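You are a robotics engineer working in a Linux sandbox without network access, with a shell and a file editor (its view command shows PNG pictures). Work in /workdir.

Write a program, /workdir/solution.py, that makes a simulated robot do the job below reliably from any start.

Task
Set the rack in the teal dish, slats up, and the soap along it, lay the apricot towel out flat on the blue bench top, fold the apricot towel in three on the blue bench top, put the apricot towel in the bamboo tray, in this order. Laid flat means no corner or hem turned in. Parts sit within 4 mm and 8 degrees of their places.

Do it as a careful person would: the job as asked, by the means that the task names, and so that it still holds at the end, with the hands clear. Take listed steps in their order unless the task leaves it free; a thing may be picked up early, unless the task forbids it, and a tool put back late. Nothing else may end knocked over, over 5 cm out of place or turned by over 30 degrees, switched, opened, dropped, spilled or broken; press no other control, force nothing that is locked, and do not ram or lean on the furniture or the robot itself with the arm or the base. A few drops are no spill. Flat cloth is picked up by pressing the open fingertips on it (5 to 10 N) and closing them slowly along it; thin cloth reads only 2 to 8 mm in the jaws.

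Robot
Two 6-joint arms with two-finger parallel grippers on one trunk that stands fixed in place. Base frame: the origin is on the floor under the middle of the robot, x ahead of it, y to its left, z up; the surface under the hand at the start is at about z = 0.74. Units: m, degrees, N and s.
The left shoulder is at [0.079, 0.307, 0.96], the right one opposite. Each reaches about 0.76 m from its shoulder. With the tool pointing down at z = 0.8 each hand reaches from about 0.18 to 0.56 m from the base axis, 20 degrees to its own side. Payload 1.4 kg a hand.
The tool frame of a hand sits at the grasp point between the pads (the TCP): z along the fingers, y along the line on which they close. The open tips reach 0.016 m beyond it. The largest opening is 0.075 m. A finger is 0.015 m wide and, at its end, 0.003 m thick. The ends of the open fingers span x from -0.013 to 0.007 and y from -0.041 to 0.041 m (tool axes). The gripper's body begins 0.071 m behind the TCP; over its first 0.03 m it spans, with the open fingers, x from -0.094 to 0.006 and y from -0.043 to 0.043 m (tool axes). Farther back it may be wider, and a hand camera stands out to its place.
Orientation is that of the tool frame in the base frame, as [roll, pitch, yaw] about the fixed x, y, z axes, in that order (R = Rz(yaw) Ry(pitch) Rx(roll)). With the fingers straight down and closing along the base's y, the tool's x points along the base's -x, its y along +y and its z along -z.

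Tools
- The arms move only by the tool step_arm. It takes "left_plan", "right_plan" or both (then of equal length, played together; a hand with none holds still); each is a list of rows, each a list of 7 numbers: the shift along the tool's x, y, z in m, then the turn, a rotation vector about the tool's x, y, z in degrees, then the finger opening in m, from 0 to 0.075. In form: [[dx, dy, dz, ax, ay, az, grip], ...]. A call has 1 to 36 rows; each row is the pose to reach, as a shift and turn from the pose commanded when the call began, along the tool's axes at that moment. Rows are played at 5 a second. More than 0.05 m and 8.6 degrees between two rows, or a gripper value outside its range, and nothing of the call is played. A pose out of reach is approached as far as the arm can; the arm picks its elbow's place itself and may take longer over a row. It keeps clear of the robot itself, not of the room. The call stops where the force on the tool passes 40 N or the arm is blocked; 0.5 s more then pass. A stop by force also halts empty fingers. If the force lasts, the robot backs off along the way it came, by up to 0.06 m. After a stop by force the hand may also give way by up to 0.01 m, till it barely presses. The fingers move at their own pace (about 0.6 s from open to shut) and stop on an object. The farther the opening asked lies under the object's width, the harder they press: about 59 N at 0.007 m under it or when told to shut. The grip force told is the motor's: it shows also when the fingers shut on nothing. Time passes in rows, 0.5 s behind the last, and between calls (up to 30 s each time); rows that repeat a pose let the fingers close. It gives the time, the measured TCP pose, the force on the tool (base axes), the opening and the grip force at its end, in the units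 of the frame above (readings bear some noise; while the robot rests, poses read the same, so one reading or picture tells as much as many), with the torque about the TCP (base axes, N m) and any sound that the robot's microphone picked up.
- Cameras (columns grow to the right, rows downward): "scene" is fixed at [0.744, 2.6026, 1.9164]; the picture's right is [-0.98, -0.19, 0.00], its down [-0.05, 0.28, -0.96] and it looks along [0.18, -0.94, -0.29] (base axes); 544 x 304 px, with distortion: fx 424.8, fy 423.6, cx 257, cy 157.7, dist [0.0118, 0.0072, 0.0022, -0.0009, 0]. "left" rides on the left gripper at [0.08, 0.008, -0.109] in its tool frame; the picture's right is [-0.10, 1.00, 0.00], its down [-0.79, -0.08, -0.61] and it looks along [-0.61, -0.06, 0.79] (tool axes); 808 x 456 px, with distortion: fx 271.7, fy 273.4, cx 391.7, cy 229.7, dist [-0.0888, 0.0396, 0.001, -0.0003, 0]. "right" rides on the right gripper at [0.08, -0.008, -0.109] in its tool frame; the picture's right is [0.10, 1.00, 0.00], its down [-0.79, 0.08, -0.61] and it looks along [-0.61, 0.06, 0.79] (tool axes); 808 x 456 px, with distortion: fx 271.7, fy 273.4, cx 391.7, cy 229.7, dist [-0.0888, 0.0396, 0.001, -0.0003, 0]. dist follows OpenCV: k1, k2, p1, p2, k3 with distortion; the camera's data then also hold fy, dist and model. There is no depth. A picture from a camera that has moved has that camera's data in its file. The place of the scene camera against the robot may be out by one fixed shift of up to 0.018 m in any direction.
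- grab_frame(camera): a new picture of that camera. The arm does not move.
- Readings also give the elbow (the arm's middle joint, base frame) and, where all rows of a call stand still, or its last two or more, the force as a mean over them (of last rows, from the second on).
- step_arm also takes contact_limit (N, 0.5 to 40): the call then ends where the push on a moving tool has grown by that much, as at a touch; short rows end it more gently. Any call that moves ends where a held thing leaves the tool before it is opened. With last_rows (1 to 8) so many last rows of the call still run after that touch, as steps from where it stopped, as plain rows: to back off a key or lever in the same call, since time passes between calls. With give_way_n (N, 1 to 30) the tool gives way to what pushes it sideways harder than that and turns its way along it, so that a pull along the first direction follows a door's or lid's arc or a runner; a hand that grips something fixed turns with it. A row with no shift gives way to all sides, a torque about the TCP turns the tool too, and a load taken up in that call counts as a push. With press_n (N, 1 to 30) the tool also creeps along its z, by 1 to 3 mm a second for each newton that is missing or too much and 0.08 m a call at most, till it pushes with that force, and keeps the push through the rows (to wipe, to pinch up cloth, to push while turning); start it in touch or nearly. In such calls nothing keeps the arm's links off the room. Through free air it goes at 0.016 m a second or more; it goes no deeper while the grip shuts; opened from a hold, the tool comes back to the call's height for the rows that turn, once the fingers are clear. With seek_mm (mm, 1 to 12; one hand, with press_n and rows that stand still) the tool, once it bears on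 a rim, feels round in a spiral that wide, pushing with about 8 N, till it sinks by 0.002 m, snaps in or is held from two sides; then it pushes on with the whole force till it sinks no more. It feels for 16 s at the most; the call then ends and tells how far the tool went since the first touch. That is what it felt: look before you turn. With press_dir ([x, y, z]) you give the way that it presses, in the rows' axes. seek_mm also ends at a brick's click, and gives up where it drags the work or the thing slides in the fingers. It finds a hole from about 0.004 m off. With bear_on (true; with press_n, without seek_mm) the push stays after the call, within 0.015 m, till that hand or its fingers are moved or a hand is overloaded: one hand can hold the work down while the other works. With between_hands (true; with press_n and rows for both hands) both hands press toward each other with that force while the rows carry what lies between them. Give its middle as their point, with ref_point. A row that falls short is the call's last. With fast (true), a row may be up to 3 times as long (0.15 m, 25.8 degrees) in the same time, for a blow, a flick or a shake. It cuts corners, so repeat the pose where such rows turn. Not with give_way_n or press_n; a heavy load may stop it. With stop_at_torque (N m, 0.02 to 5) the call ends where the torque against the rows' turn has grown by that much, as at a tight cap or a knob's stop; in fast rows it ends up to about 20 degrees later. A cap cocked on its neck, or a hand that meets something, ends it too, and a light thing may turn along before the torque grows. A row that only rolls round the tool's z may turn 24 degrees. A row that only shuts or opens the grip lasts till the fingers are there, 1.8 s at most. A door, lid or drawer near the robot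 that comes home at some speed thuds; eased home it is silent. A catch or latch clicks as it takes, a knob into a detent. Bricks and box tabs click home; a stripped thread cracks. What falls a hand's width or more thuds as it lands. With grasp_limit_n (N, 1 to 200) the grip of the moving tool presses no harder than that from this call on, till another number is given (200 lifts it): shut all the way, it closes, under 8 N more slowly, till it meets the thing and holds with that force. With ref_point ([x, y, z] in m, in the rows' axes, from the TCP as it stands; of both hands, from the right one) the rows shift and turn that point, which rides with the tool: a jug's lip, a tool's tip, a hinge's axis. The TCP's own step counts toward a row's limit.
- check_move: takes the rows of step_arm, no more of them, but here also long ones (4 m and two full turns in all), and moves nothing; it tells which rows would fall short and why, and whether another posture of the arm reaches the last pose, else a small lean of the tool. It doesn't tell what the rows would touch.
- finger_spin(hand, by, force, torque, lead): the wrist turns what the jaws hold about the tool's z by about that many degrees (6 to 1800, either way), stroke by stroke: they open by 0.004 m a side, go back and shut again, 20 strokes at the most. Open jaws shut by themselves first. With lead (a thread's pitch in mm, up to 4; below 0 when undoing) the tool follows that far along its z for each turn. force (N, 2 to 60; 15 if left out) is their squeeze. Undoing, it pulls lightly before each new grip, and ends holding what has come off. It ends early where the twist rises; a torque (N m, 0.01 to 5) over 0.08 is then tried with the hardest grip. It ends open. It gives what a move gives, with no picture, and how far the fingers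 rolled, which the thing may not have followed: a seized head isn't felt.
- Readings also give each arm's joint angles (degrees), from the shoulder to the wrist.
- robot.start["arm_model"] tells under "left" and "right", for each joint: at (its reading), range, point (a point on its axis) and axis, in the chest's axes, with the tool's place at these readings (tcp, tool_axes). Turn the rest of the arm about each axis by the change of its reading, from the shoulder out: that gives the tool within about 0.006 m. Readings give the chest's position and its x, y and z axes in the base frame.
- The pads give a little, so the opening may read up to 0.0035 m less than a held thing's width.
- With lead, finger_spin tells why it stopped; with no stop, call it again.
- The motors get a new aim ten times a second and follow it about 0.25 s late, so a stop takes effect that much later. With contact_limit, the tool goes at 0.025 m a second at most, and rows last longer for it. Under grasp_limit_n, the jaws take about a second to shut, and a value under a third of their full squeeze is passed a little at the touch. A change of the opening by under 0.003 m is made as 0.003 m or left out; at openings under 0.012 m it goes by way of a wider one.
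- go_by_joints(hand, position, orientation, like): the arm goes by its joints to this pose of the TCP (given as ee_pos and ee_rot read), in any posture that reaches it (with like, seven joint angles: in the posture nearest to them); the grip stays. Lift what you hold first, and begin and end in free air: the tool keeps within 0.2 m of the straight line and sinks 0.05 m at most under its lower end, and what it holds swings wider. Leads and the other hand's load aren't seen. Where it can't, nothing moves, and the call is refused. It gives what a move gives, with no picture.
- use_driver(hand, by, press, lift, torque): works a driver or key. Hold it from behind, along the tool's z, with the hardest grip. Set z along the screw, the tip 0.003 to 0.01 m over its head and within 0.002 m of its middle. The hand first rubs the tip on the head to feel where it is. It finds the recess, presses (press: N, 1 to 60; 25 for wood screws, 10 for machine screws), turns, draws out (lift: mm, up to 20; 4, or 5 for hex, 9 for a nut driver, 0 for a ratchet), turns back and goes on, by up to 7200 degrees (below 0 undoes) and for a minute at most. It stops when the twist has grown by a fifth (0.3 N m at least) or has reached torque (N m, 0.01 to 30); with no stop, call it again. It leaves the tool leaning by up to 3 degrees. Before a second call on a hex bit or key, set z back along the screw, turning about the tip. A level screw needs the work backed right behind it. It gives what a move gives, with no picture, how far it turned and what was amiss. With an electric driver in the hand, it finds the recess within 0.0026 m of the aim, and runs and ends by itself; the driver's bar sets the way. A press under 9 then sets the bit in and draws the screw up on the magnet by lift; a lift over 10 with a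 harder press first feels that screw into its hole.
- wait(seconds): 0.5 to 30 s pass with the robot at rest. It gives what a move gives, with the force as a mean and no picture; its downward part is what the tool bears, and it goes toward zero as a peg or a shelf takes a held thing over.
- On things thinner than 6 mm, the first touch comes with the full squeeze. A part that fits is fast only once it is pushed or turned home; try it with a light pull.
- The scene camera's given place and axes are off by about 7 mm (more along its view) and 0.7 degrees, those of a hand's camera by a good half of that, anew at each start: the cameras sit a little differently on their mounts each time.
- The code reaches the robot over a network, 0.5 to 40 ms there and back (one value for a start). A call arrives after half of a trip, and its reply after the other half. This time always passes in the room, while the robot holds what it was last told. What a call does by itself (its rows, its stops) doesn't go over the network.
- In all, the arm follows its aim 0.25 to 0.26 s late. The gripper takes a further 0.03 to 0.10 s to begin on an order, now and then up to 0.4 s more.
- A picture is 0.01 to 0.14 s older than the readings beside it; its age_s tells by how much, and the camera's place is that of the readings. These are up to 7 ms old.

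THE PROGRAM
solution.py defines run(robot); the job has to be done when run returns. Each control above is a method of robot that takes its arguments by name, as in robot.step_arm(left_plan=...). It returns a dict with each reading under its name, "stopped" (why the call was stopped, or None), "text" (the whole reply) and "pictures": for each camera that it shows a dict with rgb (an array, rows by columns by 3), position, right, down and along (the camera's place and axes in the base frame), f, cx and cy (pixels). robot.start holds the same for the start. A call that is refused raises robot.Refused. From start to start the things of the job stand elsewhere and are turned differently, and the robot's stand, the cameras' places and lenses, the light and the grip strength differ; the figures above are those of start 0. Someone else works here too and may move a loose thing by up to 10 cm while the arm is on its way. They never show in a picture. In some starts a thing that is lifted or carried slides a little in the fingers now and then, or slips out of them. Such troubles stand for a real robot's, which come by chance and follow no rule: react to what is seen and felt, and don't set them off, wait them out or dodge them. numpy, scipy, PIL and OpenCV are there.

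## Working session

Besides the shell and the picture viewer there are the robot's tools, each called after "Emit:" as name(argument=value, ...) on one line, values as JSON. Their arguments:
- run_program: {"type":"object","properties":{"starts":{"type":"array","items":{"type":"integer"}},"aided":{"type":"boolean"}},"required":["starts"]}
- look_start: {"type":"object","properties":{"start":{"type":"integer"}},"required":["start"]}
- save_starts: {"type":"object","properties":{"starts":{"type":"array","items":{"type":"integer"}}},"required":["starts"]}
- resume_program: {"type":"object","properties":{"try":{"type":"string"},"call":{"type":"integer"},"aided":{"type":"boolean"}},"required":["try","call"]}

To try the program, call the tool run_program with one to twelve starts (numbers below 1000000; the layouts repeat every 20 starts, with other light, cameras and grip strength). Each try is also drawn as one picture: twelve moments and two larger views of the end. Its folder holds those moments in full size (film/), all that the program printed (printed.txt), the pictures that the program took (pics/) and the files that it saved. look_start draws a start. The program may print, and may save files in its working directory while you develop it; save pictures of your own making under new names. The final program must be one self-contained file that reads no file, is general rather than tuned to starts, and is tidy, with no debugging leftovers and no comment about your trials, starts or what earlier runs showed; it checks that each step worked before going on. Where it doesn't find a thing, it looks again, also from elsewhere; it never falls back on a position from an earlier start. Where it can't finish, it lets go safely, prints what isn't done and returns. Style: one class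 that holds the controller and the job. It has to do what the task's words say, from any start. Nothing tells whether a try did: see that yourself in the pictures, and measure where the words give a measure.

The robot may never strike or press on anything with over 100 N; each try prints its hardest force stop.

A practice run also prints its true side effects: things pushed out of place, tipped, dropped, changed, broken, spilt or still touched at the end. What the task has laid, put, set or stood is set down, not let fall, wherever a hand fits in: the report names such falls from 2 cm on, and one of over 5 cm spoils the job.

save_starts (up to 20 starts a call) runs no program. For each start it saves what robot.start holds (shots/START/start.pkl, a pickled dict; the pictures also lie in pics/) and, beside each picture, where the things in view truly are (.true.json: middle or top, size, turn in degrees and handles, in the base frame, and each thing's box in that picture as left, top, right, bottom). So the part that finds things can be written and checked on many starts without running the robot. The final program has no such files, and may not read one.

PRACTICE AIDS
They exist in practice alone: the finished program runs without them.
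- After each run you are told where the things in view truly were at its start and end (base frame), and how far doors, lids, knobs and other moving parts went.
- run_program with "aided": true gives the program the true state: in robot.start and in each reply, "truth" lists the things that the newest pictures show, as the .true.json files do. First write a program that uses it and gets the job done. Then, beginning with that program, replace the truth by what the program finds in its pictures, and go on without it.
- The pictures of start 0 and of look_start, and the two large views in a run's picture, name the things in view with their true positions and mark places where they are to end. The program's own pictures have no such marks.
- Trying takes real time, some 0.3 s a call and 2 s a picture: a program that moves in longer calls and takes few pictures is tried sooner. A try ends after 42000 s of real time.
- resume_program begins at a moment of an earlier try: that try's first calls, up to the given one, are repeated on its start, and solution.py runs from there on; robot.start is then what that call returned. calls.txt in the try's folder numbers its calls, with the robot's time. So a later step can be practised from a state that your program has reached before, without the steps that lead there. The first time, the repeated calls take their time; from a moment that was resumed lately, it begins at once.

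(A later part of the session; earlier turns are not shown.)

View /tmp/z.png

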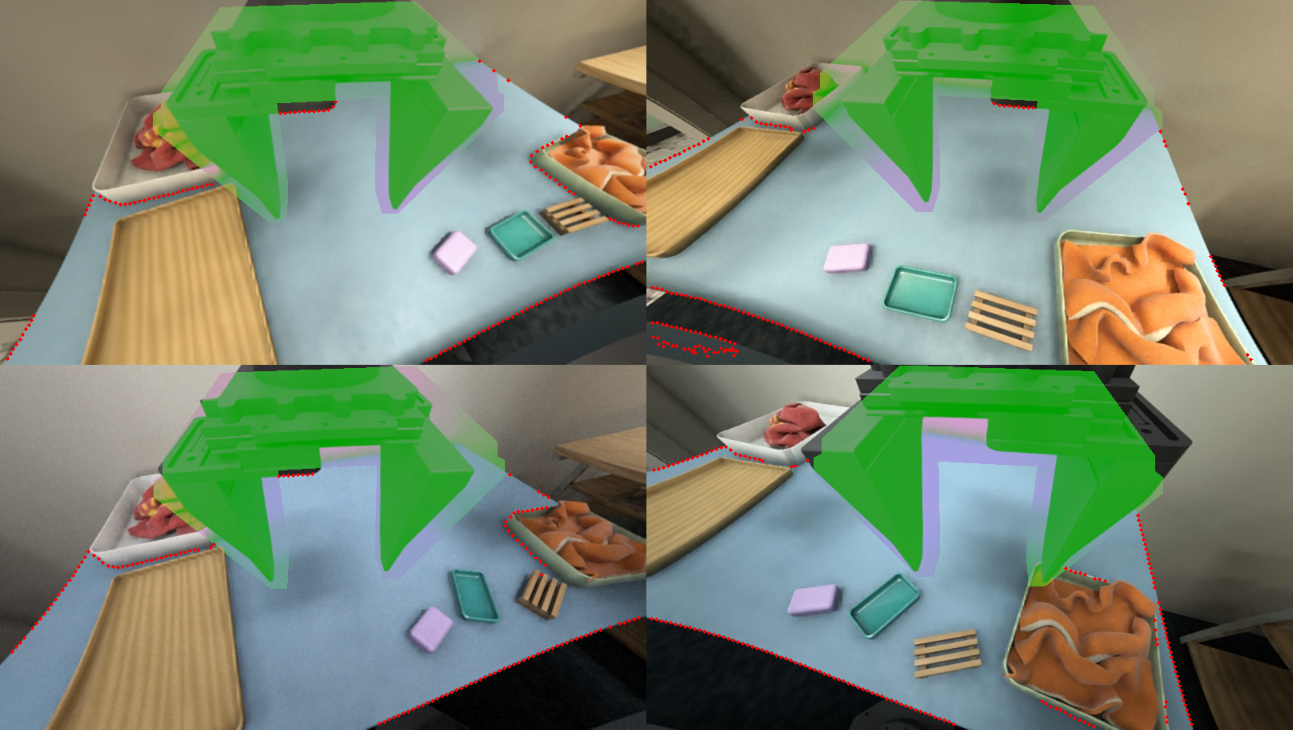

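```bash
cd /workdir/dev; wc -l part*.py; cat part0_head.py; cat part1_motion.py
```

```text
   148 part0_head.py
   200 part1_motion.py
   392 part2_vision.py
   262 part3_parts.py
   221 part4_cloth.py
   128 part5_clothsight.py
   296 part6_spread.py
   165 part7_fold.py
    44 part8_job.py
     3 part9_tail.py
  1859 total
"""Soap dish and guest towel job for a robot with two soft arms and hand cameras.

The arms' readings are some degrees and millimetres off, so every picture is also used to
refine a model of each arm and its camera against the bench's edges and the things on it.
All poses in the job are true poses in the base frame; the model turns them into readings.
"""
from types import SimpleNamespace

import cv2
import numpy as np
from scipy.linalg import block_diag
from scipy.spatial.transform import Rotation

HANDS = ("left", "right")
SIDE = {"left": 1, "right": -1}
OTHER = {"left": "right", "right": "left"}

STEPS = ("the rack in the dish", "the soap on the rack", "the towel laid flat", "the towel folded", "the towel in the tray")

# The robot (m, degrees).
SHOULDER = {hand: np.array([0.06, 0.3 * SIDE[hand], 0.96]) for hand in HANDS}
UPPER_ARM, FOREARM, WRIST_DROP, SHOULDER_OUT = 0.264, (0.245, 0.06), 0.074, 0.02
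WRIST_TO_TCP = np.array([-0.044, 0.0, -0.1663])
JOINT_LOW = np.array([-148.0, -88.0, 2.0, -88.0, 2.0, -118.0])
JOINT_HIGH = np.array([173.0, 118.0, 175.0, 88.0, 178.0, 118.0])
FRICTION = np.array([0.26, 0.72, 0.35, 0.2, 0.42, 0.31])  # how far each joint trails its aim
FULL_STRETCH, LEAST_BEND = 0.512, 27.0
DOWN = np.diag([-1.0, 1.0, -1.0])
TIP = np.array([-0.002, 0.0, 0.016])  # middle of the fingertips in the tool frame
FINGER = np.array([[0.007, 0.0, 0.016], [-0.013, 0.0, 0.016], [-0.06, 0.0, -0.06], [0.007, 0.03, -0.06]])
GRIPPER_BODY = np.array([[x, y, -0.068] for x in (-0.094, 0.006) for y in (-0.06, 0.06)])
CAMERA_BODY = np.array([0.087, 0.0, -0.118])
OPEN = 0.075

# The things: length, width, height (m).
TOP = 0.74
SIZE = {"bench": (0.69, 1.186, 0.036), "dish": (0.104, 0.064, 0.016), "rack": (0.09, 0.05, 0.022),
        "soap": (0.07, 0.044, 0.024), "tray": (0.329, 0.209, 0.02), "basket": (0.2, 0.2, 0.035)}
TOWEL = (0.45, 0.26)
CELL = 0.002  # the grain of charts of the bench
STANDING = {"dish": 0.052, "tray": 0.02, "basket": 0.036}  # heights of what the towel has to keep off
HANG = {hand: np.array([0.52, 0.03 * SIDE[hand]]) for hand in HANDS}  # where each hand lets the towel hang
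HANG_HEIGHT = 0.635
SIDEWAYS = {hand: -98.0 * SIDE[hand] for hand in HANDS}  # the roll at which cloth leaves the jaws toward the other hand
GRASP_HEIGHT, CARRY_HEIGHT = 0.0135, 0.042  # fingertips over a part's underside; a carried part over the bench
SEAT = {"rack": 0.004, "soap": 0.026}  # height of each part's underside when it is in its place
SEATED = {"rack": 0.0018, "soap": 0.0022}  # how far off a part may be seen, so as to be well within its limit

# What is estimated: for each arm six joint offsets (degrees), the camera's shift (mm) and turn
# (degrees) on its mount, its lens scale (%) and centre (px); for each thing x, y (mm) and turn.
SLOT = {"left": slice(0, 15), "right": slice(15, 30), "bench": slice(30, 33), "dish": slice(33, 36),
        "tray": slice(36, 39), "rack": slice(39, 42), "soap": slice(42, 45), "basket": slice(45, 48)}
SLOTS = 48
ARM_SPREAD = [0.9, 0.9, 0.9, 2.4, 1.5, 1.3, 2.8, 2.8, 2.8, 0.3, 0.3, 0.3, 1.2, 2.0, 2.0]
EDGE_NOISE = {"bench": 8.0, "tray": 8.0, "basket": 12.0, "dish": 3.5, "rack": 3.5, "soap": 3.5}  # px
JOINT_PLAY = np.array([0.2, 0.2, 0.2, 0.45, 0.5, 0.45])


def rot(axis, degrees):
    """Rotation matrix about the base's x (0), y (1) or z (2)."""
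    c, s = np.cos(np.radians(degrees)), np.sin(np.radians(degrees))
    i, j = (axis + 1) % 3, (axis + 2) % 3
    m = np.eye(3)
    m[i, i], m[i, j], m[j, i], m[j, j] = c, -s, s, c
    return m


def turn(vector):
    """Rotation matrix of a rotation vector in degrees."""
    return cv2.Rodrigues(np.radians(np.asarray(vector, float)))[0]


def turn_of(matrix):
    """Rotation vector in degrees of a rotation matrix."""
    return Rotation.from_matrix(matrix).as_rotvec(degrees=True)


def unit(v):
    return np.asarray(v, float) / (np.linalg.norm(v) + 1e-12)


def heading(v):
    return float(np.degrees(np.arctan2(v[1], v[0])))


def wrap(degrees, period=360.0):
    return (degrees + period / 2) % period - period / 2


def at(point, height):
    """The point's x and y at a height over the bench top."""
    return np.array([point[0], point[1], TOP + height])


def facing(yaw, tilt=0.0, toward=None):
    """Tool orientation: camera looking along yaw, fingers leaning by tilt toward a heading."""
    toward = yaw if toward is None else toward
    return rot(2, toward) @ rot(1, -tilt) @ rot(2, yaw - toward) @ DOWN


def rounded(length, width, radius, z):
    """Points round a rectangle with rounded corners."""
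    a = np.radians(np.arange(4)[:, None] * 90 + np.arange(0, 91, 30))
    x = np.array([[1], [-1], [-1], [1]]) * (length / 2 - radius) + radius * np.cos(a)
    y = np.array([[1], [1], [-1], [-1]]) * (width / 2 - radius) + radius * np.sin(a)
    return np.c_[x.ravel(), y.ravel(), np.full(x.size, z)]


def block(length, width, low, high):
    return np.array([[i * length / 2, j * width / 2, z] for i in (-1, 1) for j in (-1, 1) for z in (low, high)])


# Points that span each thing's outline, from the middle of its underside (the bench: of its top).
SHAPE = {
    "bench": block(*SIZE["bench"][:2], -SIZE["bench"][2], 0.0),
    "dish": np.vstack([rounded(0.1041, 0.0641, 0.01, 0.014), rounded(0.1019, 0.0606, 0.0085, 0.0034)]),
    "rack": np.vstack([block(0.0892, 0.0496, 0.017, 0.022), block(0.077, 0.042, 0.0, 0.017)]),
    "soap": np.vstack([rounded(0.0696 - 2 * k, 0.0438 - 2 * k, 0.0074 - k, z) for k, dz in
                       ((0.0, 0.007), (0.001, 0.0035), (0.0035, 0.001), (0.0065, 0.0)) for z in (dz, 0.024 - dz)]),
    "basket": np.vstack([rounded(0.2, 0.2, 0.016, z) for z in (0.0, 0.035)]),
    "tray": np.vstack([rounded(0.329, 0.209, 0.012, 0.02), rounded(0.321, 0.201, 0.012, 0.0)]),
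}


class BenchJob:
    """The controller, the vision and the job."""

    def __init__(self, robot):
        self.robot = robot
        self.reading = dict(robot.start)
        self.grip = {hand: OPEN for hand in HANDS}
        self.mount = {}
        for hand in HANDS:
            picture = robot.start["pictures"][hand]
            place, axes = self.read_pose(hand)
            self.mount[hand] = (axes.T @ (picture["position"] - place), axes.T @ self.picture_axes(picture))
        self.state = np.zeros(SLOTS)
        self.covariance = np.diag(np.r_[ARM_SPREAD, ARM_SPREAD, [100.0, 100.0, 0.1], [300.0, 300.0, 90.0] * 5] ** 2)
        self.play = {hand: np.zeros(6) for hand in HANDS}
        self.lead = {hand: np.zeros(6) for hand in HANDS}
        self.bench_colour = {}
        self.found, self.tips_known = set(), set()
        self.on_bench = {"dish", "tray", "basket", "rack", "soap"}
        self.rack_offset = np.zeros(3)
        self.hold = dict.fromkeys(HANDS)  # the towel "anywhere", or a corner that was taken "hanging" or lying "flat"
        self.clamp = dict.fromkeys(HANDS)  # the tool's axes in those of a corner that was taken flat
        self.steps_done = 0

    # ------------------------------------------------------------------ kinematics

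    @staticmethod
    def forward(hand, q):
        """TCP pose at six joint angles."""
        axes = rot(2, -SIDE[hand] * q[0])
        place = SHOULDER[hand] + axes[:, 0] * SHOULDER_OUT
        for angle, link in ((q[1], (0, 0, UPPER_ARM)), (q[2] - 90, (FOREARM[0], 0, FOREARM[1])),
                            (q[3] - 90, (0, 0, -WRIST_DROP))):
            axes = axes @ rot(1, angle)
            place = place + axes @ link
        axes = axes @ rot(0, SIDE[hand] * (q[4] - 90)) @ rot(2, SIDE[hand] * q[5])
        return place + axes @ WRIST_TO_TCP, axes @ DOWN

    @staticmethod
    def inverse(hand, place, axes):
        """Joint angles for a TCP pose, and how far the arm is stretched for it."""
        wrist = place - axes @ DOWN @ WRIST_TO_TCP - SHOULDER[hand]
        swing = heading(wrist)
        local = rot(2, -swing) @ axes @ DOWN
        pitch = np.arctan2(local[0, 2], local[2, 2])
        out = np.hypot(*wrist[:2]) - SHOULDER_OUT + WRIST_DROP * np.sin(pitch)
        up = wrist[2] + WRIST_DROP * np.cos(pitch)
        stretch, forearm = np.hypot(out, up), np.hypot(*FOREARM)
        bend = np.arccos(np.clip((stretch ** 2 - UPPER_ARM ** 2 - forearm ** 2) / (2 * UPPER_ARM * forearm), -1, 1))
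        q2 = np.arctan2(out, up) - np.arctan2(forearm * np.sin(bend), UPPER_ARM + forearm * np.cos(bend))
        q3 = bend + np.arctan2(FOREARM[1], FOREARM[0])
        q5 = np.pi / 2 - SIDE[hand] * np.arcsin(np.clip(local[1, 2], -1, 1))
        q6 = SIDE[hand] * np.arctan2(local[1, 0], local[1, 1])
        return np.r_[-SIDE[hand] * swing, np.degrees([q2, q3, pitch - q2 - q3 + np.pi, q5, q6])], stretch

    def slack(self, hand, place, axes, joints=6):
        """How much room the arm has left at a pose, in degrees or mm; below 0 it is out of reach."""
        q, stretch = self.inverse(hand, place, axes)
        q = q - self.offsets(hand)
        return min(*np.minimum(q - JOINT_LOW, JOINT_HIGH - q)[:joints], (FULL_STRETCH - stretch) * 1000)

    def offsets(self, hand):
        return self.state[SLOT[hand]][:6] + self.play[hand]

    def read_pose(self, hand):
        axes = Rotation.from_euler("xyz", self.reading[hand + "_ee_rot"], degrees=True).as_matrix()
        return np.array(self.reading[hand + "_ee_pos"], float), axes

    def joints(self, hand):
        return self.inverse(hand, *self.read_pose(hand))[0]

    def pose(self, hand):
        """Where the TCP truly is."""
        return self.forward(hand, self.joints(hand) + self.offsets(hand))

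    def tip(self, hand):
        place, axes = self.pose(hand)
        return place + axes @ TIP

    def width(self, hand):
        return self.reading[hand + "_gripper_width"]

    # ------------------------------------------------------------------ motion

    def step(self, **arguments):
        reply = self.robot.step_arm(**arguments)
        self.reading.update(reply)
        return reply["stopped"]

    def between(self, hand, start, end, count):
        """Poses from start to end: in a straight line where the arm can follow that, else by its joints."""
        parts = np.arange(1, count + 1) / count
        line = [start[0] + (end[0] - start[0]) * t for t in parts]
        change = turn_of(end[1] @ start[1].T)
        q0, q1 = self.inverse(hand, *start)[0], self.inverse(hand, *end)[0]
        by_joints = [self.forward(hand, q0 + (q1 - q0) * t) for t in parts]
        least = min(0.0, self.slack(hand, *start), self.slack(hand, *end)) - 1.0
        for way in ([(p, turn(change * t) @ start[1]) for p, t in zip(line, parts)],
                    [(p, pose[1]) for p, pose in zip(line, by_joints)]):
            if all(self.slack(hand, *pose) >= least for pose in way):
                return way
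        return by_joints

    def follow(self, ways, pace=0.04, hold=0, **options):
        """Move hands together through equally many (place, axes, opening) each; None keeps a value."""
        last = {hand: self.pose(hand) for hand in ways}
        rows = {hand: [] for hand in ways}
        for goals in zip(*ways.values()):
            ends = {hand: (last[hand][0] if g[0] is None else np.asarray(g[0], float),
                           last[hand][1] if g[1] is None else g[1]) for hand, g in zip(ways, goals)}
            count = 1
            while True:
                legs = {hand: [last[hand]] + self.between(hand, last[hand], ends[hand], count) for hand in ways}
                excess = max(self.stride(a, b, pace, 7.5) for leg in legs.values() for a, b in zip(leg, leg[1:]))
                if excess <= 1.0 or count > 100:
                    break
                count = max(count + 1, int(np.ceil(count * excess)))
            for hand, goal in zip(ways, goals):
                opening = self.grip[hand] if goal[2] is None else goal[2]
                rows[hand] += [(*pose, opening) for pose in legs[hand][1:]]
                self.grip[hand] = opening
            last = ends
        return self.play_rows({hand: rows[hand] + rows[hand][-1:] * hold for hand in ways}, **options)

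    @staticmethod
    def stride(a, b, length, angle):
        """The step between two poses, as a share of the greatest one allowed."""
        return max(np.linalg.norm(b[0] - a[0]) / length, np.linalg.norm(turn_of(b[1] @ a[1].T)) / angle)

    def play_rows(self, rows, yielding=False, **options):
        """Send rows of true poses, with each joint's aim ahead of the joint by what its friction holds back.

        What else an arm falls short by is made up for in the next call; yielding arms don't pull against each other for it.
        """
        aims, limits = {}, np.array([0.0495, 8.5]) * (3 if options.get("fast") else 1)
        for hand in rows:
            self.free_elbow(hand)
            before, lead = self.joints(hand), self.lead[hand]
            aims[hand] = [(before + lead, rows[hand][0][2])]
            for place, axes, opening in rows[hand]:
                q = self.bent(self.inverse(hand, place, axes)[0] - self.offsets(hand), LEAST_BEND)
                lead = np.clip(lead + 12 * (q - before), -FRICTION, FRICTION)
                aims[hand].append((q + lead, opening))
                before = q
        i = 1
        while i < len(next(iter(aims.values()))):
            if all(self.stride(self.forward(hand, aim[i - 1][0]), self.forward(hand, aim[i][0]), *limits) <= 1
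                   for hand, aim in aims.items()):
                i += 1
            else:
                for aim in aims.values():
                    aim.insert(i, ((aim[i - 1][0] + aim[i][0]) / 2, aim[i][1]))
        for first in range(0, i - 1, 36):
            plans = {}
            for hand, aim in aims.items():
                p0, r0 = self.forward(hand, aim[first][0])
                poses = [(*self.forward(hand, q), opening) for q, opening in aim[first + 1:first + 37]]
                plans[hand + "_plan"] = [[float(v) for v in (*(r0.T @ (p - p0)), *turn_of(r0.T @ r), opening)]
                                         for p, r, opening in poses]
            stopped = self.step(**plans, **options)
            if any(np.linalg.norm(self.forward(hand, aim[:first + 37][-1][0])[0] - self.read_pose(hand)[0]) > 0.04
                   for hand, aim in aims.items()):
                stopped = stopped or "fell short"
            for hand, aim in aims.items():
                self.lead[hand] = np.zeros(6) if stopped else self.lead_left(hand, aim[:first + 37][-1][0], yielding)
            if stopped:
                return stopped
        return None

    @staticmethod
    def bent(q, least):
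        """Joint angles with the elbow bent by that much at least, and the hand turned as before."""
        return q + max(0.0, least - q[2]) * np.array([0, -0.5, 1, -0.5, 0, 0])

    def free_elbow(self, hand):
        """Bend an elbow again that has gone through the straight arm; rows can't do that."""
        if self.reading[hand + "_joint angles"][3] < 16:
            q = self.bent(self.joints(hand), LEAST_BEND + 10)
            place, axes = self.forward(hand, q)
            self.reading.update(self.robot.go_by_joints(
                hand=hand, position=place.tolist(), like=np.insert(q, 2, 0.0).tolist(),
                orientation=Rotation.from_matrix(axes).as_euler("xyz", degrees=True).tolist()))
            self.lead[hand] = np.zeros(6)

    def lead_left(self, hand, aim, yielding):
        """How far an aim is taken to lie ahead of the joints: by their friction, and by the pull of cloth between the hands."""
        place, axes = self.read_pose(hand)
        outward = unit(place - self.read_pose(OTHER[hand])[0])
        held_back = max(0.0, (self.forward(hand, aim)[0] - place) @ outward) if yielding else 0.0
        free = self.inverse(hand, place + held_back * outward, axes)[0]
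        return free - self.joints(hand) + np.clip(aim - free, -FRICTION, FRICTION)

    def move(self, hand, place=None, axes=None, opening=None, **options):
        return self.follow({hand: [(place, axes, opening)]}, **options)

    def settle(self, hand, place, axes, within=0.001, tries=4):
        """Work a hand up to a pose against the joints' friction; its height may be off by twice as much."""
        for attempt in range(tries + 1):
            now = self.pose(hand)
            if np.linalg.norm((now[0] - place) * [1, 1, 0.5]) < within and self.stride(now, (now[0], axes), 1, 1.2) < 1:
                return True
            if attempt < tries:
                self.move(hand, place, axes, pace=0.012)
        return False

    def set_grip(self, hands, opening, rows=2, **options):
        for hand in hands:
            self.grip[hand], self.lead[hand] = opening, np.clip(self.lead[hand], -FRICTION, FRICTION)
        return self.step(**{hand + "_plan": [[0.0] * 6 + [float(opening)]] * rows for hand in hands}, **options)

    def rise(self, hands, height):
        """Lift hands straight up until their tips are at least that high over the bench."""
        ways = {}
        for hand in hands:
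            lack = TOP + height - self.tip(hand)[2]
            if lack > 0.005:
                ways[hand] = [(self.pose(hand)[0] + [0, 0, lack], None, None)]
        if ways:
            self.follow(ways)

    @staticmethod
    def rest_pose(hand):
        return np.array([0.27, 0.4 * SIDE[hand], 0.98]), facing(0.0)
```

```bash
cd /workdir/dev; cat part2_vision.py
```

```text
    # ------------------------------------------------------------------ pictures

    @staticmethod
    def picture_axes(picture):
        u, _, vt = np.linalg.svd(np.array([picture["right"], picture["down"], picture["along"]], float).T)
        return u @ vt

    @staticmethod
    def sample(image, pixels):
        pixels = np.asarray(pixels, np.float32)
        values = cv2.remap(image, pixels.reshape(len(pixels), -1, 2), None, cv2.INTER_LINEAR,
                           borderMode=cv2.BORDER_REPLICATE)
        return values.reshape(pixels.shape[:-1] + image.shape[2:])

    @staticmethod
    def rays(view, pixels):
        """Directions (x, y, 1) in the camera's frame, by the lens figures as told."""
        picture = view.picture
        if not len(pixels):
            return np.zeros((0, 3))
        matrix = np.array([[picture["f"], 0, picture["cx"]], [0, picture["fy"], picture["cy"]], [0, 0, 1.0]])
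        flat = cv2.undistortPointsIter(np.asarray(pixels, float).reshape(-1, 1, 2), matrix,
                                       np.asarray(picture["dist"], float), None, None, (3, 25, 1e-6)).reshape(-1, 2)
        return np.c_[flat, np.ones(len(flat))]

    def aim(self, view, arm, play):
        """Set the view's tool and camera pose and lens correction from an arm model."""
        shift, axes = self.mount[view.hand]
        view.tool = self.forward(view.hand, view.q + arm[:6] + play)
        view.place = view.tool[0] + view.tool[1] @ (shift + arm[6:9] / 1000)
        view.axes = view.tool[1] @ axes @ turn(arm[9:12])
        view.scale = np.array([1 + arm[12] / 100] * 2 + [1.0])
        view.shift = np.r_[arm[13:15] / view.picture["f"], 0.0]

    @staticmethod
    def project(view, points):
        """Pixels of points in the base frame; points out of view land far outside the picture."""
        picture = view.picture
        local = (np.atleast_2d(points) - view.place) @ view.axes
        depth = np.maximum(local[:, 2], 0.4 * np.hypot(local[:, 0], local[:, 1]) + 1e-6)
        x, y, _ = ((local / depth[:, None] - view.shift) / view.scale).T
        k1, k2, p1, p2, k3 = picture["dist"]
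        r2 = x * x + y * y
        radial = 1 + r2 * (k1 + r2 * (k2 + r2 * k3))
        return np.c_[picture["f"] * (x * radial + 2 * p1 * x * y + p2 * (r2 + 2 * x * x)) + picture["cx"],
                     picture["fy"] * (y * radial + p1 * (r2 + 2 * y * y) + 2 * p2 * x * y) + picture["cy"]]

    @staticmethod
    def cast(view, rays, height=0.0):
        """Where rays meet the level at a height over the bench top."""
        way = (rays * view.scale + view.shift) @ view.axes.T
        return view.place + way * ((TOP + height - view.place[2]) / np.minimum(way[:, 2], -1e-3))[:, None]

    def over_bench(self, points, margin=0.0):
        place, axes = self.thing("bench")
        return (np.abs((np.atleast_2d(points) - place) @ axes)[:, :2] < np.array(SIZE["bench"][:2]) / 2 + margin).all(1)

    def gripper_in(self, view):
        """Where the hand's own gripper may be in its picture."""
        mask = np.zeros(view.picture["rgb"].shape[:2], np.uint8)
        for points in (GRIPPER_BODY, *((FINGER + [0, self.width(view.hand) / 2, 0]) * [1, side, 1] for side in (-1, 1))):
            pixels = self.project(view, view.tool[0] + points @ view.tool[1].T).clip(-2000, 3000).astype(np.int32)
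            cv2.fillConvexPoly(mask, cv2.convexHull(pixels), 1)
        return cv2.dilate(mask, np.ones((21, 21), np.uint8)) > 0

    def sort_colours(self, view):
        """Take the picture's colours relative to the bench's, and mark what has which colour."""
        smooth = cv2.GaussianBlur(view.picture["rgb"].astype(np.float32), (0, 0), 0.8) + 6.0
        rows, columns = np.indices(smooth.shape[:2], dtype=np.float32)
        outward = ((columns - view.picture["cx"]) ** 2 + (rows - view.picture["cy"]) ** 2) / 400.0 ** 2
        grid = np.s_[4::8, 4::8]
        ground = self.cast(view, self.rays(view, np.c_[columns[grid].ravel(), rows[grid].ravel()]))
        if "bench" in self.found:
            inner = self.over_bench(ground, -0.03)
        else:
            inner = (np.abs(ground[:, 0] - 0.58) < 0.22) & (np.abs(ground[:, 1] - 0.1) < 0.4)
        logs, far = np.log(smooth[grid].reshape(-1, 3)), outward[grid].ravel()
        tint = logs[:, [0, 2]] - logs[:, 1:2]
        colour = self.bench_colour.get(view.hand)
        level = np.log(150.0)
        if inner.sum() > 30:
            inner &= (logs[:, 1] > np.percentile(logs[inner, 1], 90) - 0.7)
            clipped = logs.max(1) > np.log(252.0)
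            if colour is None:
                colour = np.array([np.median(tint[inner & ~clipped if (inner & ~clipped).sum() > 30 else inner], axis=0), [0.0, 0.0]])
            basis = np.c_[np.ones(len(far)), far]
            for spread in (0.1, 0.07, 0.06):
                near = inner & (np.abs(tint - basis @ colour) < spread).all(1)
                unclipped = near & ~clipped
                a = basis[unclipped]
                colour = colour + np.linalg.solve(a.T @ a + 30 * np.eye(2), a.T @ (tint[unclipped] - a @ colour))
            if near.sum() > 30:
                level = np.median(logs[near, 1])
                self.bench_colour[view.hand] = colour
        if colour is None:
            raise RuntimeError("the bench is not in view")
        tints = np.exp(colour[0] + outward[..., None] * colour[1]).astype(np.float32)
        view.relative = smooth / (np.float32(np.exp(level)) * np.dstack([tints[..., 0], np.ones_like(rows), tints[..., 1]]))
        r, g, b = np.moveaxis(view.relative, 2, 0)
        red, blue = np.log(r / g), np.log(b / g)
        glare = (smooth[..., 2] > 252) & (smooth[..., 0] < smooth[..., 1] + 2) & (smooth[..., 1] > 215)
        view.dark = view.relative.max(2) < 0.45
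        view.mask = {
            "bench": ((red < 0.09) & (red > -0.15) & (np.abs(blue) < 0.09) & (g > 0.35)) | glare,
            "dish": (red < -0.17) & (blue < -0.02) & (g > 0.16),
            "soap": (red > 0.11) & (blue > -0.045) & (red + 2.2 * blue > 0.09) & (r > 0.5) & ~glare,
            "basket": (red > 0.0) & (red < 0.19) & (blue < -0.17) & (blue < -0.06 - red) & (g > 0.3),
            "wood": (red > 0.2) & (blue < -0.22) & (red < 0.3 - 0.35 * blue) & (red > -0.42 * blue) & (g > 0.25),
            "towel": (red > 0.42) & (blue < -0.27) & (red > 0.3 - 0.35 * blue) & (blue < -0.42 * red) & (r > 0.2),
        }
        view.mask["gripper"] = self.gripper_in(view)
        view.mask["towel"] &= (r > 0.8) | ~view.mask["gripper"]  # the fingers mirror the towel dimly
        view.mask["wood or towel"] = (smooth[..., 0] > 256) & (blue < -0.2) & (red > 0.12)
        view.mask["basket"] &= ~view.mask["wood or towel"]
        view.mask["wood"] |= view.mask["wood or towel"]
        coarse = self.over_bench(ground).reshape(rows[grid].shape).astype(np.uint8)
        view.mask["basket"] &= cv2.resize(coarse, rows.shape[::-1], interpolation=cv2.INTER_NEAREST) > 0
        view.mask["rack"] = view.mask["tray"] = view.mask["wood"]
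        view.contrast = {"bench": g + b - r, "dish": g - r, "soap": r + b - 2 * g, "rack": r - b, "tray": r - b,
                         "basket": g - b, "towel": r - b}

    def outline(self, view, name, region, beside):
        """Rays through the region's outline, at the places where the mask beside lies outside it."""
        contours, _ = cv2.findContours(region, cv2.RETR_EXTERNAL, cv2.CHAIN_APPROX_NONE)
        if not contours:
            return np.zeros((0, 3))
        pixels = np.vstack(contours)[:, 0].astype(np.float32)
        if name != "bench":
            filled = cv2.fillConvexPoly(np.zeros_like(region), cv2.convexHull(pixels.astype(np.int32)), 1)
            if name == "rack":
                core = cv2.erode(filled, np.ones((5, 5), np.uint8))
                pixels = pixels[core[pixels[:, 1].astype(int), pixels[:, 0].astype(int)] == 0]
                region = filled
        pixels = pixels[(pixels > 4).all(1) & (pixels < np.array(region.shape[::-1]) - 5).all(1)]
        pixels = pixels[self.sample(cv2.dilate(beside.astype(np.uint8), np.ones((11, 11), np.uint8)), pixels) > 0] if len(pixels) else pixels
        pixels = pixels[::6 if name in ("bench", "tray", "basket") else max(2, len(pixels) // 130)]
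        if len(pixels) < 4:
            return np.zeros((0, 3))
        soft = cv2.blur(region.astype(np.float32), (7, 7))
        normal = np.stack([self.sample(soft, pixels - d) - self.sample(soft, pixels + d) for d in 2 * np.eye(2)], 1)
        normal /= np.linalg.norm(normal, axis=1, keepdims=True) + 1e-9
        steps = np.arange(-4.0, 4.1, 0.5)
        profile = self.sample(view.contrast[name], pixels[:, None] + normal[:, None] * steps[:, None])
        fall = profile[:, :-2] - profile[:, 2:]
        fall = np.maximum(fall - 0.45 * fall.max(1, keepdims=True), 0) + 1e-9
        if name == "dish":
            fall *= np.cumsum(fall[:, ::-1], 1)[:, ::-1] < 0.8 * fall.sum(1, keepdims=True) + fall
        offset = (fall * steps[1:-1]).sum(1) / fall.sum(1)
        keep = (np.abs(offset) < 2.9) & (self.sample(beside.astype(np.float32), pixels + 5 * normal) > 0.5)
        return self.rays(view, (pixels + normal * offset[:, None])[keep])

    def fingertips(self, view):
        """Once for each hand: rays through both fingertips, with the points in the tool frame that they show."""
        opening, found, shifts = self.width(view.hand), [], []
        if opening < 0.06 or view.hand in self.tips_known:
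            return []
        for side in (-1, 1):
            point = np.array([0.006, side * (opening / 2 + 0.0017), TIP[2]])
            u, v = self.project(view, view.tool[0] + view.tool[1] @ point)[0].round().astype(int)
            window = np.s_[v - 28:v + 36, u - 30:u + 30]
            patch = cv2.resize(view.relative[window].max(2), None, fx=4, fy=4)
            behind, finger = np.percentile(patch, 75), np.percentile(patch, 4)
            _, labels = cv2.connectedComponents((patch < (behind + finger) / 2).astype(np.uint8))
            if behind < 2 * finger or not labels[-1].any():
                continue
            ys, xs = np.nonzero(labels == np.bincount(labels[-1][labels[-1] > 0]).argmax())
            top = ys.min()
            if not 8 < top < len(patch) - 45 or not 11 < np.ptp(xs[ys == top + 40]) / 4 < 17:
                continue
            pixel = [u - 30 + xs[ys == top + 8].mean() / 4 - 0.375, v - 28 + top / 4 - 0.5]
            if view.mask["bench"][int(pixel[1]) - 8:int(pixel[1]) - 4, int(pixel[0]) - 5:int(pixel[0]) + 6].all():
                found.append((self.rays(view, [pixel])[0], point))
                shifts.append(np.subtract(pixel, (u, v)))
        if len(found) < 2 or np.linalg.norm(shifts[0] - shifts[1]) > 10:
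            return []
        self.tips_known.add(view.hand)
        return found

    # ------------------------------------------------------------------ fitting outlines

    def thing(self, name, values=None):
        """Pose of a thing that stands on the bench."""
        x, y, yaw = self.state[SLOT[name]] if values is None else values
        return np.array([x / 1000, y / 1000, TOP]), rot(2, yaw)

    @staticmethod
    def pair(view, name, pose, rays, gate):
        """Pair outline rays with the nearest edges of the thing's shape; drop those over gate pixels off."""
        local = (SHAPE[name] @ pose[1].T + pose[0] - view.place) @ view.axes
        true = rays * view.scale + view.shift
        if name == "bench":
            x, y, _ = (view.place - pose[0]) @ pose[1]
            near, right, left = (int(v) for v in (x > SHAPE[name][0, 0], y > SHAPE[name][0, 1], y < SHAPE[name][2, 1]))
            edges = np.array([(near, 2 + near), (right, 4 + right), (2 + left, 6 + left), (5, 7)])
            a, b = local[edges[:, 0]], local[edges[:, 1]]
            normal = np.cross(a, b)
            off = np.abs(true @ normal.T) / np.hypot(normal[:, 0], normal[:, 1])
            off[(true @ np.cross(normal, a).T < 0) | (true @ np.cross(b, normal).T < 0)] = 9.0
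            nearest, off = off.argmin(1), off.min(1)
        else:
            flat = local[:, :2] / np.maximum(local[:, 2:], 0.01)
            hull = cv2.convexHull(flat.astype(np.float32), returnPoints=False)[:, 0]
            edges = np.c_[hull, np.roll(hull, -1)]
            along = flat[edges[:, 1]] - flat[edges[:, 0]]
            normal = along[:, ::-1] * [1, -1] / (np.linalg.norm(along, axis=1, keepdims=True) + 1e-9)
            off = true[:, :2] @ normal.T - (normal * flat[edges[:, 0]]).sum(1)
            nearest, off = off.argmax(1), np.abs(off.max(1))
        keep = off * view.picture["f"] < gate
        return rays[keep], edges[nearest[keep]]

    @staticmethod
    def misfit(view, name, pose, rays, edges):
        """Pixel distances of paired rays from their edges."""
        local = (SHAPE[name] @ pose[1].T + pose[0] - view.place) @ view.axes
        a, b = local[edges[:, 0]], local[edges[:, 1]]
        normal = a[:, [1, 2, 0]] * b[:, [2, 0, 1]] - a[:, [2, 0, 1]] * b[:, [1, 2, 0]]
        return ((normal * (rays * view.scale + view.shift)).sum(1) * view.picture["f"]
                / (np.hypot(normal[:, 0], normal[:, 1]) + 1e-12))

    def fit(self, view, name, rays, start, spread, gates=(60, 30, 15, 8, 5, 3, 3)):
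        """Fit a thing's pose to its outline; spread: how far (mm, degrees) it may move along and about its axes."""
        spread = np.asarray(spread, float)
        free, change = np.flatnonzero(spread), np.zeros(6)

        def pose(c):
            return start[0] + start[1] @ c[:3] / 1000, start[1] @ turn(c[3:])

        information = np.diag(spread[free] ** -2.0)
        for gate in gates:
            paired = self.pair(view, name, pose(change), rays, gate)
            error = self.misfit(view, name, pose(change), *paired)
            slope = np.stack([(self.misfit(view, name, pose(change + 0.05 * np.eye(6)[i]), *paired) - error) / 0.05
                              for i in free], 1)
            weighted = slope.T / (4.0 + (6.0 * error / gate) ** 2)
            information = weighted @ slope + np.diag(spread[free] ** -2.0)
            change[free] -= np.linalg.solve(information, weighted @ error + change[free] / spread[free] ** 2)
        doubt = np.zeros(6)
        doubt[free] = np.sqrt(np.diag(np.linalg.inv(information)))
        return SimpleNamespace(pose=pose(change), rays=rays, doubt=doubt,
                               agreeing=len(self.pair(view, name, pose(change), rays, 3.0)[0]))

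    def patches(self, view, name):
        """The patches of a thing's colour that lie over the bench: (mask, middle, length, width)."""
        mask = cv2.morphologyEx(view.mask[name].astype(np.uint8), cv2.MORPH_OPEN, np.ones((2, 2), np.uint8))
        gap = {"rack": 7, "dish": 41, "basket": 41}.get(name, 1)
        joined = cv2.dilate(mask, np.ones((gap, gap), np.uint8))
        _, labels, stats, middles = cv2.connectedComponentsWithStats(joined)
        found = []
        for i in 1 + np.argsort(-stats[1:, 4])[:10]:
            region = ((labels == i) & (mask > 0)).astype(np.uint8)
            if region.sum() < 120 or not self.over_bench(self.cast(view, self.rays(view, middles[i:i + 1]), 0.02), 0.01)[0]:
                continue
            ground = self.cast(view, self.rays(view, cv2.convexHull(cv2.findNonZero(region))[:, 0]), 0.7 * SIZE[name][2])
            middle, sides, _ = cv2.minAreaRect(ground[:, :2].astype(np.float32))
            found.append((region, np.array(middle), max(sides), min(sides)))
        return found

    def search(self, view, name, height=0.0, beside=None):
        """Find a thing that stands at a height over the bench, wherever it is in the picture."""
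        length, width, _ = SIZE[name]
        best = None
        for region, middle, long_side, short_side in self.patches(view, name):
            if not (0.7 * length < long_side < 1.15 * length + 0.04 and 0.5 * width < short_side < 1.15 * width + 0.04):
                continue
            rays = self.outline(view, name, region, view.mask["bench"] if beside is None else beside)
            if len(rays) < 20:
                continue
            for yaw in (0, 45, 90, 135):
                match = self.fit(view, name, rays, (at(middle, height), rot(2, yaw)), [60, 60, 6, 0, 0, 40])
                sure = match.doubt[:2].max() < 3 and match.doubt[5] < 3
                if sure and match.agreeing > max(0.8 * len(rays), best.agreeing if best else 0):
                    best = match
        return best

    def track(self, view, name, pose, spread, beside=None, margin=14):
        """Find a thing near where it is expected, also if only part of it shows."""
        hull = cv2.convexHull(self.project(view, SHAPE[name] @ pose[1].T + pose[0]).clip(-2000, 3000).astype(np.int32))
        near = cv2.fillConvexPoly(np.zeros(view.dark.shape, np.uint8), hull, 1)
        near = cv2.dilate(near, np.ones((2 * margin + 1,) * 2, np.uint8))
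        region = cv2.morphologyEx(view.mask[name].astype(np.uint8) & near, cv2.MORPH_OPEN, np.ones((2, 2), np.uint8))
        if region.sum() < 100:
            return None
        rays = self.outline(view, name, region, view.mask["bench"] if beside is None else beside)
        if len(rays) < 15:
            return None
        match = self.fit(view, name, rays, pose, spread, (margin + 4, margin, 8, 5, 3, 3))
        return match if match.agreeing > max(14, 0.6 * len(rays)) else None

    def place_bench(self, views):
        """A first guess of the bench's place: its outlines run along its edges, or inside them round what hides it."""
        def score(view, place):
            self.state[SLOT["bench"]] = place
            near, edges = self.pair(view, "bench", self.thing("bench"), view.bench, 30)
            error = self.misfit(view, "bench", self.thing("bench"), near, edges)
            outside, near_outside = ((~self.over_bench(self.cast(view, rays))).sum() for rays in (view.bench, near))
            return (1 - (error / 30) ** 2).sum() - 2 * (outside - near_outside)

        guesses = [(x, y, 0.0) for x in range(440, 801, 30) for y in range(-150, 401, 30)]
        self.state[SLOT["bench"]] = max(guesses, key=lambda place: sum(score(view, place) for view in views))
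        self.found.add("bench")

    def adjust(self, view, seen, tips, gates):
        """One Kalman update of the arm model and the things' places; seen: {name: (rays, guessed place)}.

        Each picture has its own joint play, and each thing may have jumped since the last one.
        """
        loose = [name for name in seen if name != "bench"]
        play = slice(SLOTS, SLOTS + 6)
        jump = {name: slice(play.stop + 3 * i, play.stop + 3 * i + 3) for i, name in enumerate(loose)}
        prior = np.r_[self.state, np.zeros(6 + 3 * len(loose))]
        z = np.r_[view.state, view.play, np.zeros(3 * len(loose))]
        for name in loose:
            z[jump[name]] = seen[name][1] - z[SLOT[name]]
        jump_spread = {name: np.array([100.0, 100.0, 60.0]) for name in loose}
        known = np.linalg.inv(self.covariance)
        arm = SLOT[view.hand]

        def pose(v, name):
            return self.thing(name, v[SLOT[name]] + (v[jump[name]] if name in jump else 0.0))

        def errors(v, pairs):
            self.aim(view, v[arm], v[play])
            parts = [self.misfit(view, name, pose(v, name), *pairs[name]) for name in seen]
            for ray, point in tips:
                local = (view.tool[0] + view.tool[1] @ point - view.place) @ view.axes
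                parts.append((local / local[2] - ray * view.scale - view.shift)[:2] * view.picture["f"])
            return np.concatenate(parts)

        for count, gate in enumerate(gates):
            self.aim(view, z[arm], z[play])
            pairs = {name: self.pair(view, name, pose(z, name), seen[name][0], gate) for name in seen}
            error = errors(z, pairs)
            slope = np.zeros((len(error), len(z)))
            for i in np.r_[(arm, *(SLOT[name] for name in seen))]:
                slope[:, i] = (errors(z + 0.02 * (np.arange(len(z)) == i), pairs) - error) / 0.02
            slope[:, play] = slope[:, arm][:, :6]
            for name in loose:
                slope[:, jump[name]] = slope[:, SLOT[name]]
            noise = np.concatenate([np.full(len(pairs[name][0]), max(EDGE_NOISE[name], gate / 1.5)) for name in seen])
            weight = np.r_[noise ** -2.0 / (1 + (2.5 * error[:len(noise)] / gate) ** 2), np.full(2 * len(tips), 3.0)]
            belief = block_diag(known, np.diag(np.concatenate([JOINT_PLAY, *jump_spread.values()]) ** -2.0))
            covariance = np.linalg.inv(belief + (slope.T * weight) @ slope)
            z = z - covariance @ (belief @ (z - prior) + (slope.T * weight) @ error)
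            if count == len(gates) - 3:
                for name in loose:
                    doubt = covariance[jump[name], jump[name]] + np.eye(3)
                    if name in self.found and z[jump[name]] @ np.linalg.solve(doubt, z[jump[name]]) < 12:
                        jump_spread[name] = np.array([0.6, 0.6, 0.5])
        merge = np.eye(SLOTS, len(z))
        for name in loose:
            merge[SLOT[name], jump[name]] = np.eye(3)
        view.state, view.play = merge @ z, z[play]
        self.aim(view, z[arm], view.play)
        return merge @ covariance @ merge.T

    def take_view(self, hand):
        """A hand's picture, with its colours sorted and the rays through the bench's outline."""
        self.reading.update(self.robot.grab_frame(camera=hand))
        view = SimpleNamespace(hand=hand, picture=self.reading["pictures"][hand], play=np.zeros(6), q=self.joints(hand))
        self.aim(view, self.state[SLOT[hand]], view.play)
        self.sort_colours(view)
        bench = cv2.morphologyEx(view.mask["bench"].astype(np.uint8), cv2.MORPH_OPEN, np.ones((3, 3), np.uint8))
        _, labels, stats, _ = cv2.connectedComponentsWithStats(bench)
        bench = ((stats[:, 4] > 1500)[labels] & (labels > 0)).astype(np.uint8)
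        view.bench = self.outline(view, "bench", bench, ~np.any([view.mask[name] for name in ("towel", "wood", "basket", "gripper")], 0))
        return view

    def look(self, hand):
        """Take a picture, refine the model with it and note which things it shows."""
        view = self.take_view(hand)
        seen, tips, view.state = {"bench": (view.bench, None)}, self.fingertips(view), self.state
        joints = np.arange(6) + SLOT[hand].start
        self.covariance[joints, joints] += (0.3 * JOINT_PLAY) ** 2
        rough = self.covariance[joints, joints].sum() > 5
        self.adjust(view, seen, tips, (45, 45, 30, 20, 12, 8, 5) if rough else (14, 9, 5))
        for name in sorted(self.on_bench):
            match = None
            if name in self.found:
                match = self.track(view, name, self.thing(name, view.state[SLOT[name]]), [12, 12, 2, 0, 0, 6])
            if match is None or match.agreeing < 0.8 * len(match.rays):
                match = self.search(view, name) or match
            if match and name in self.found and name in STANDING and np.linalg.norm(match.pose[0] - self.thing(name)[0]) > 0.14:
                continue  # nothing is moved that far; it is something of the same colour
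            if match and unit(view.place - match.pose[0])[2] > 0.5:
                yaw, before = heading(match.pose[1][:, 0]), self.state[SLOT[name]][2]
                seen[name] = (match.rays, np.r_[match.pose[0][:2] * 1000, before + wrap(yaw - before, 90 if name == "basket" else 180)])
        self.covariance = self.adjust(view, seen, tips, (10, 6, 4, 3, 3))
        self.state, self.play[hand] = view.state, view.play
        self.found |= set(seen)
        view.seen, view.evidence = set(seen), seen
        return view
```

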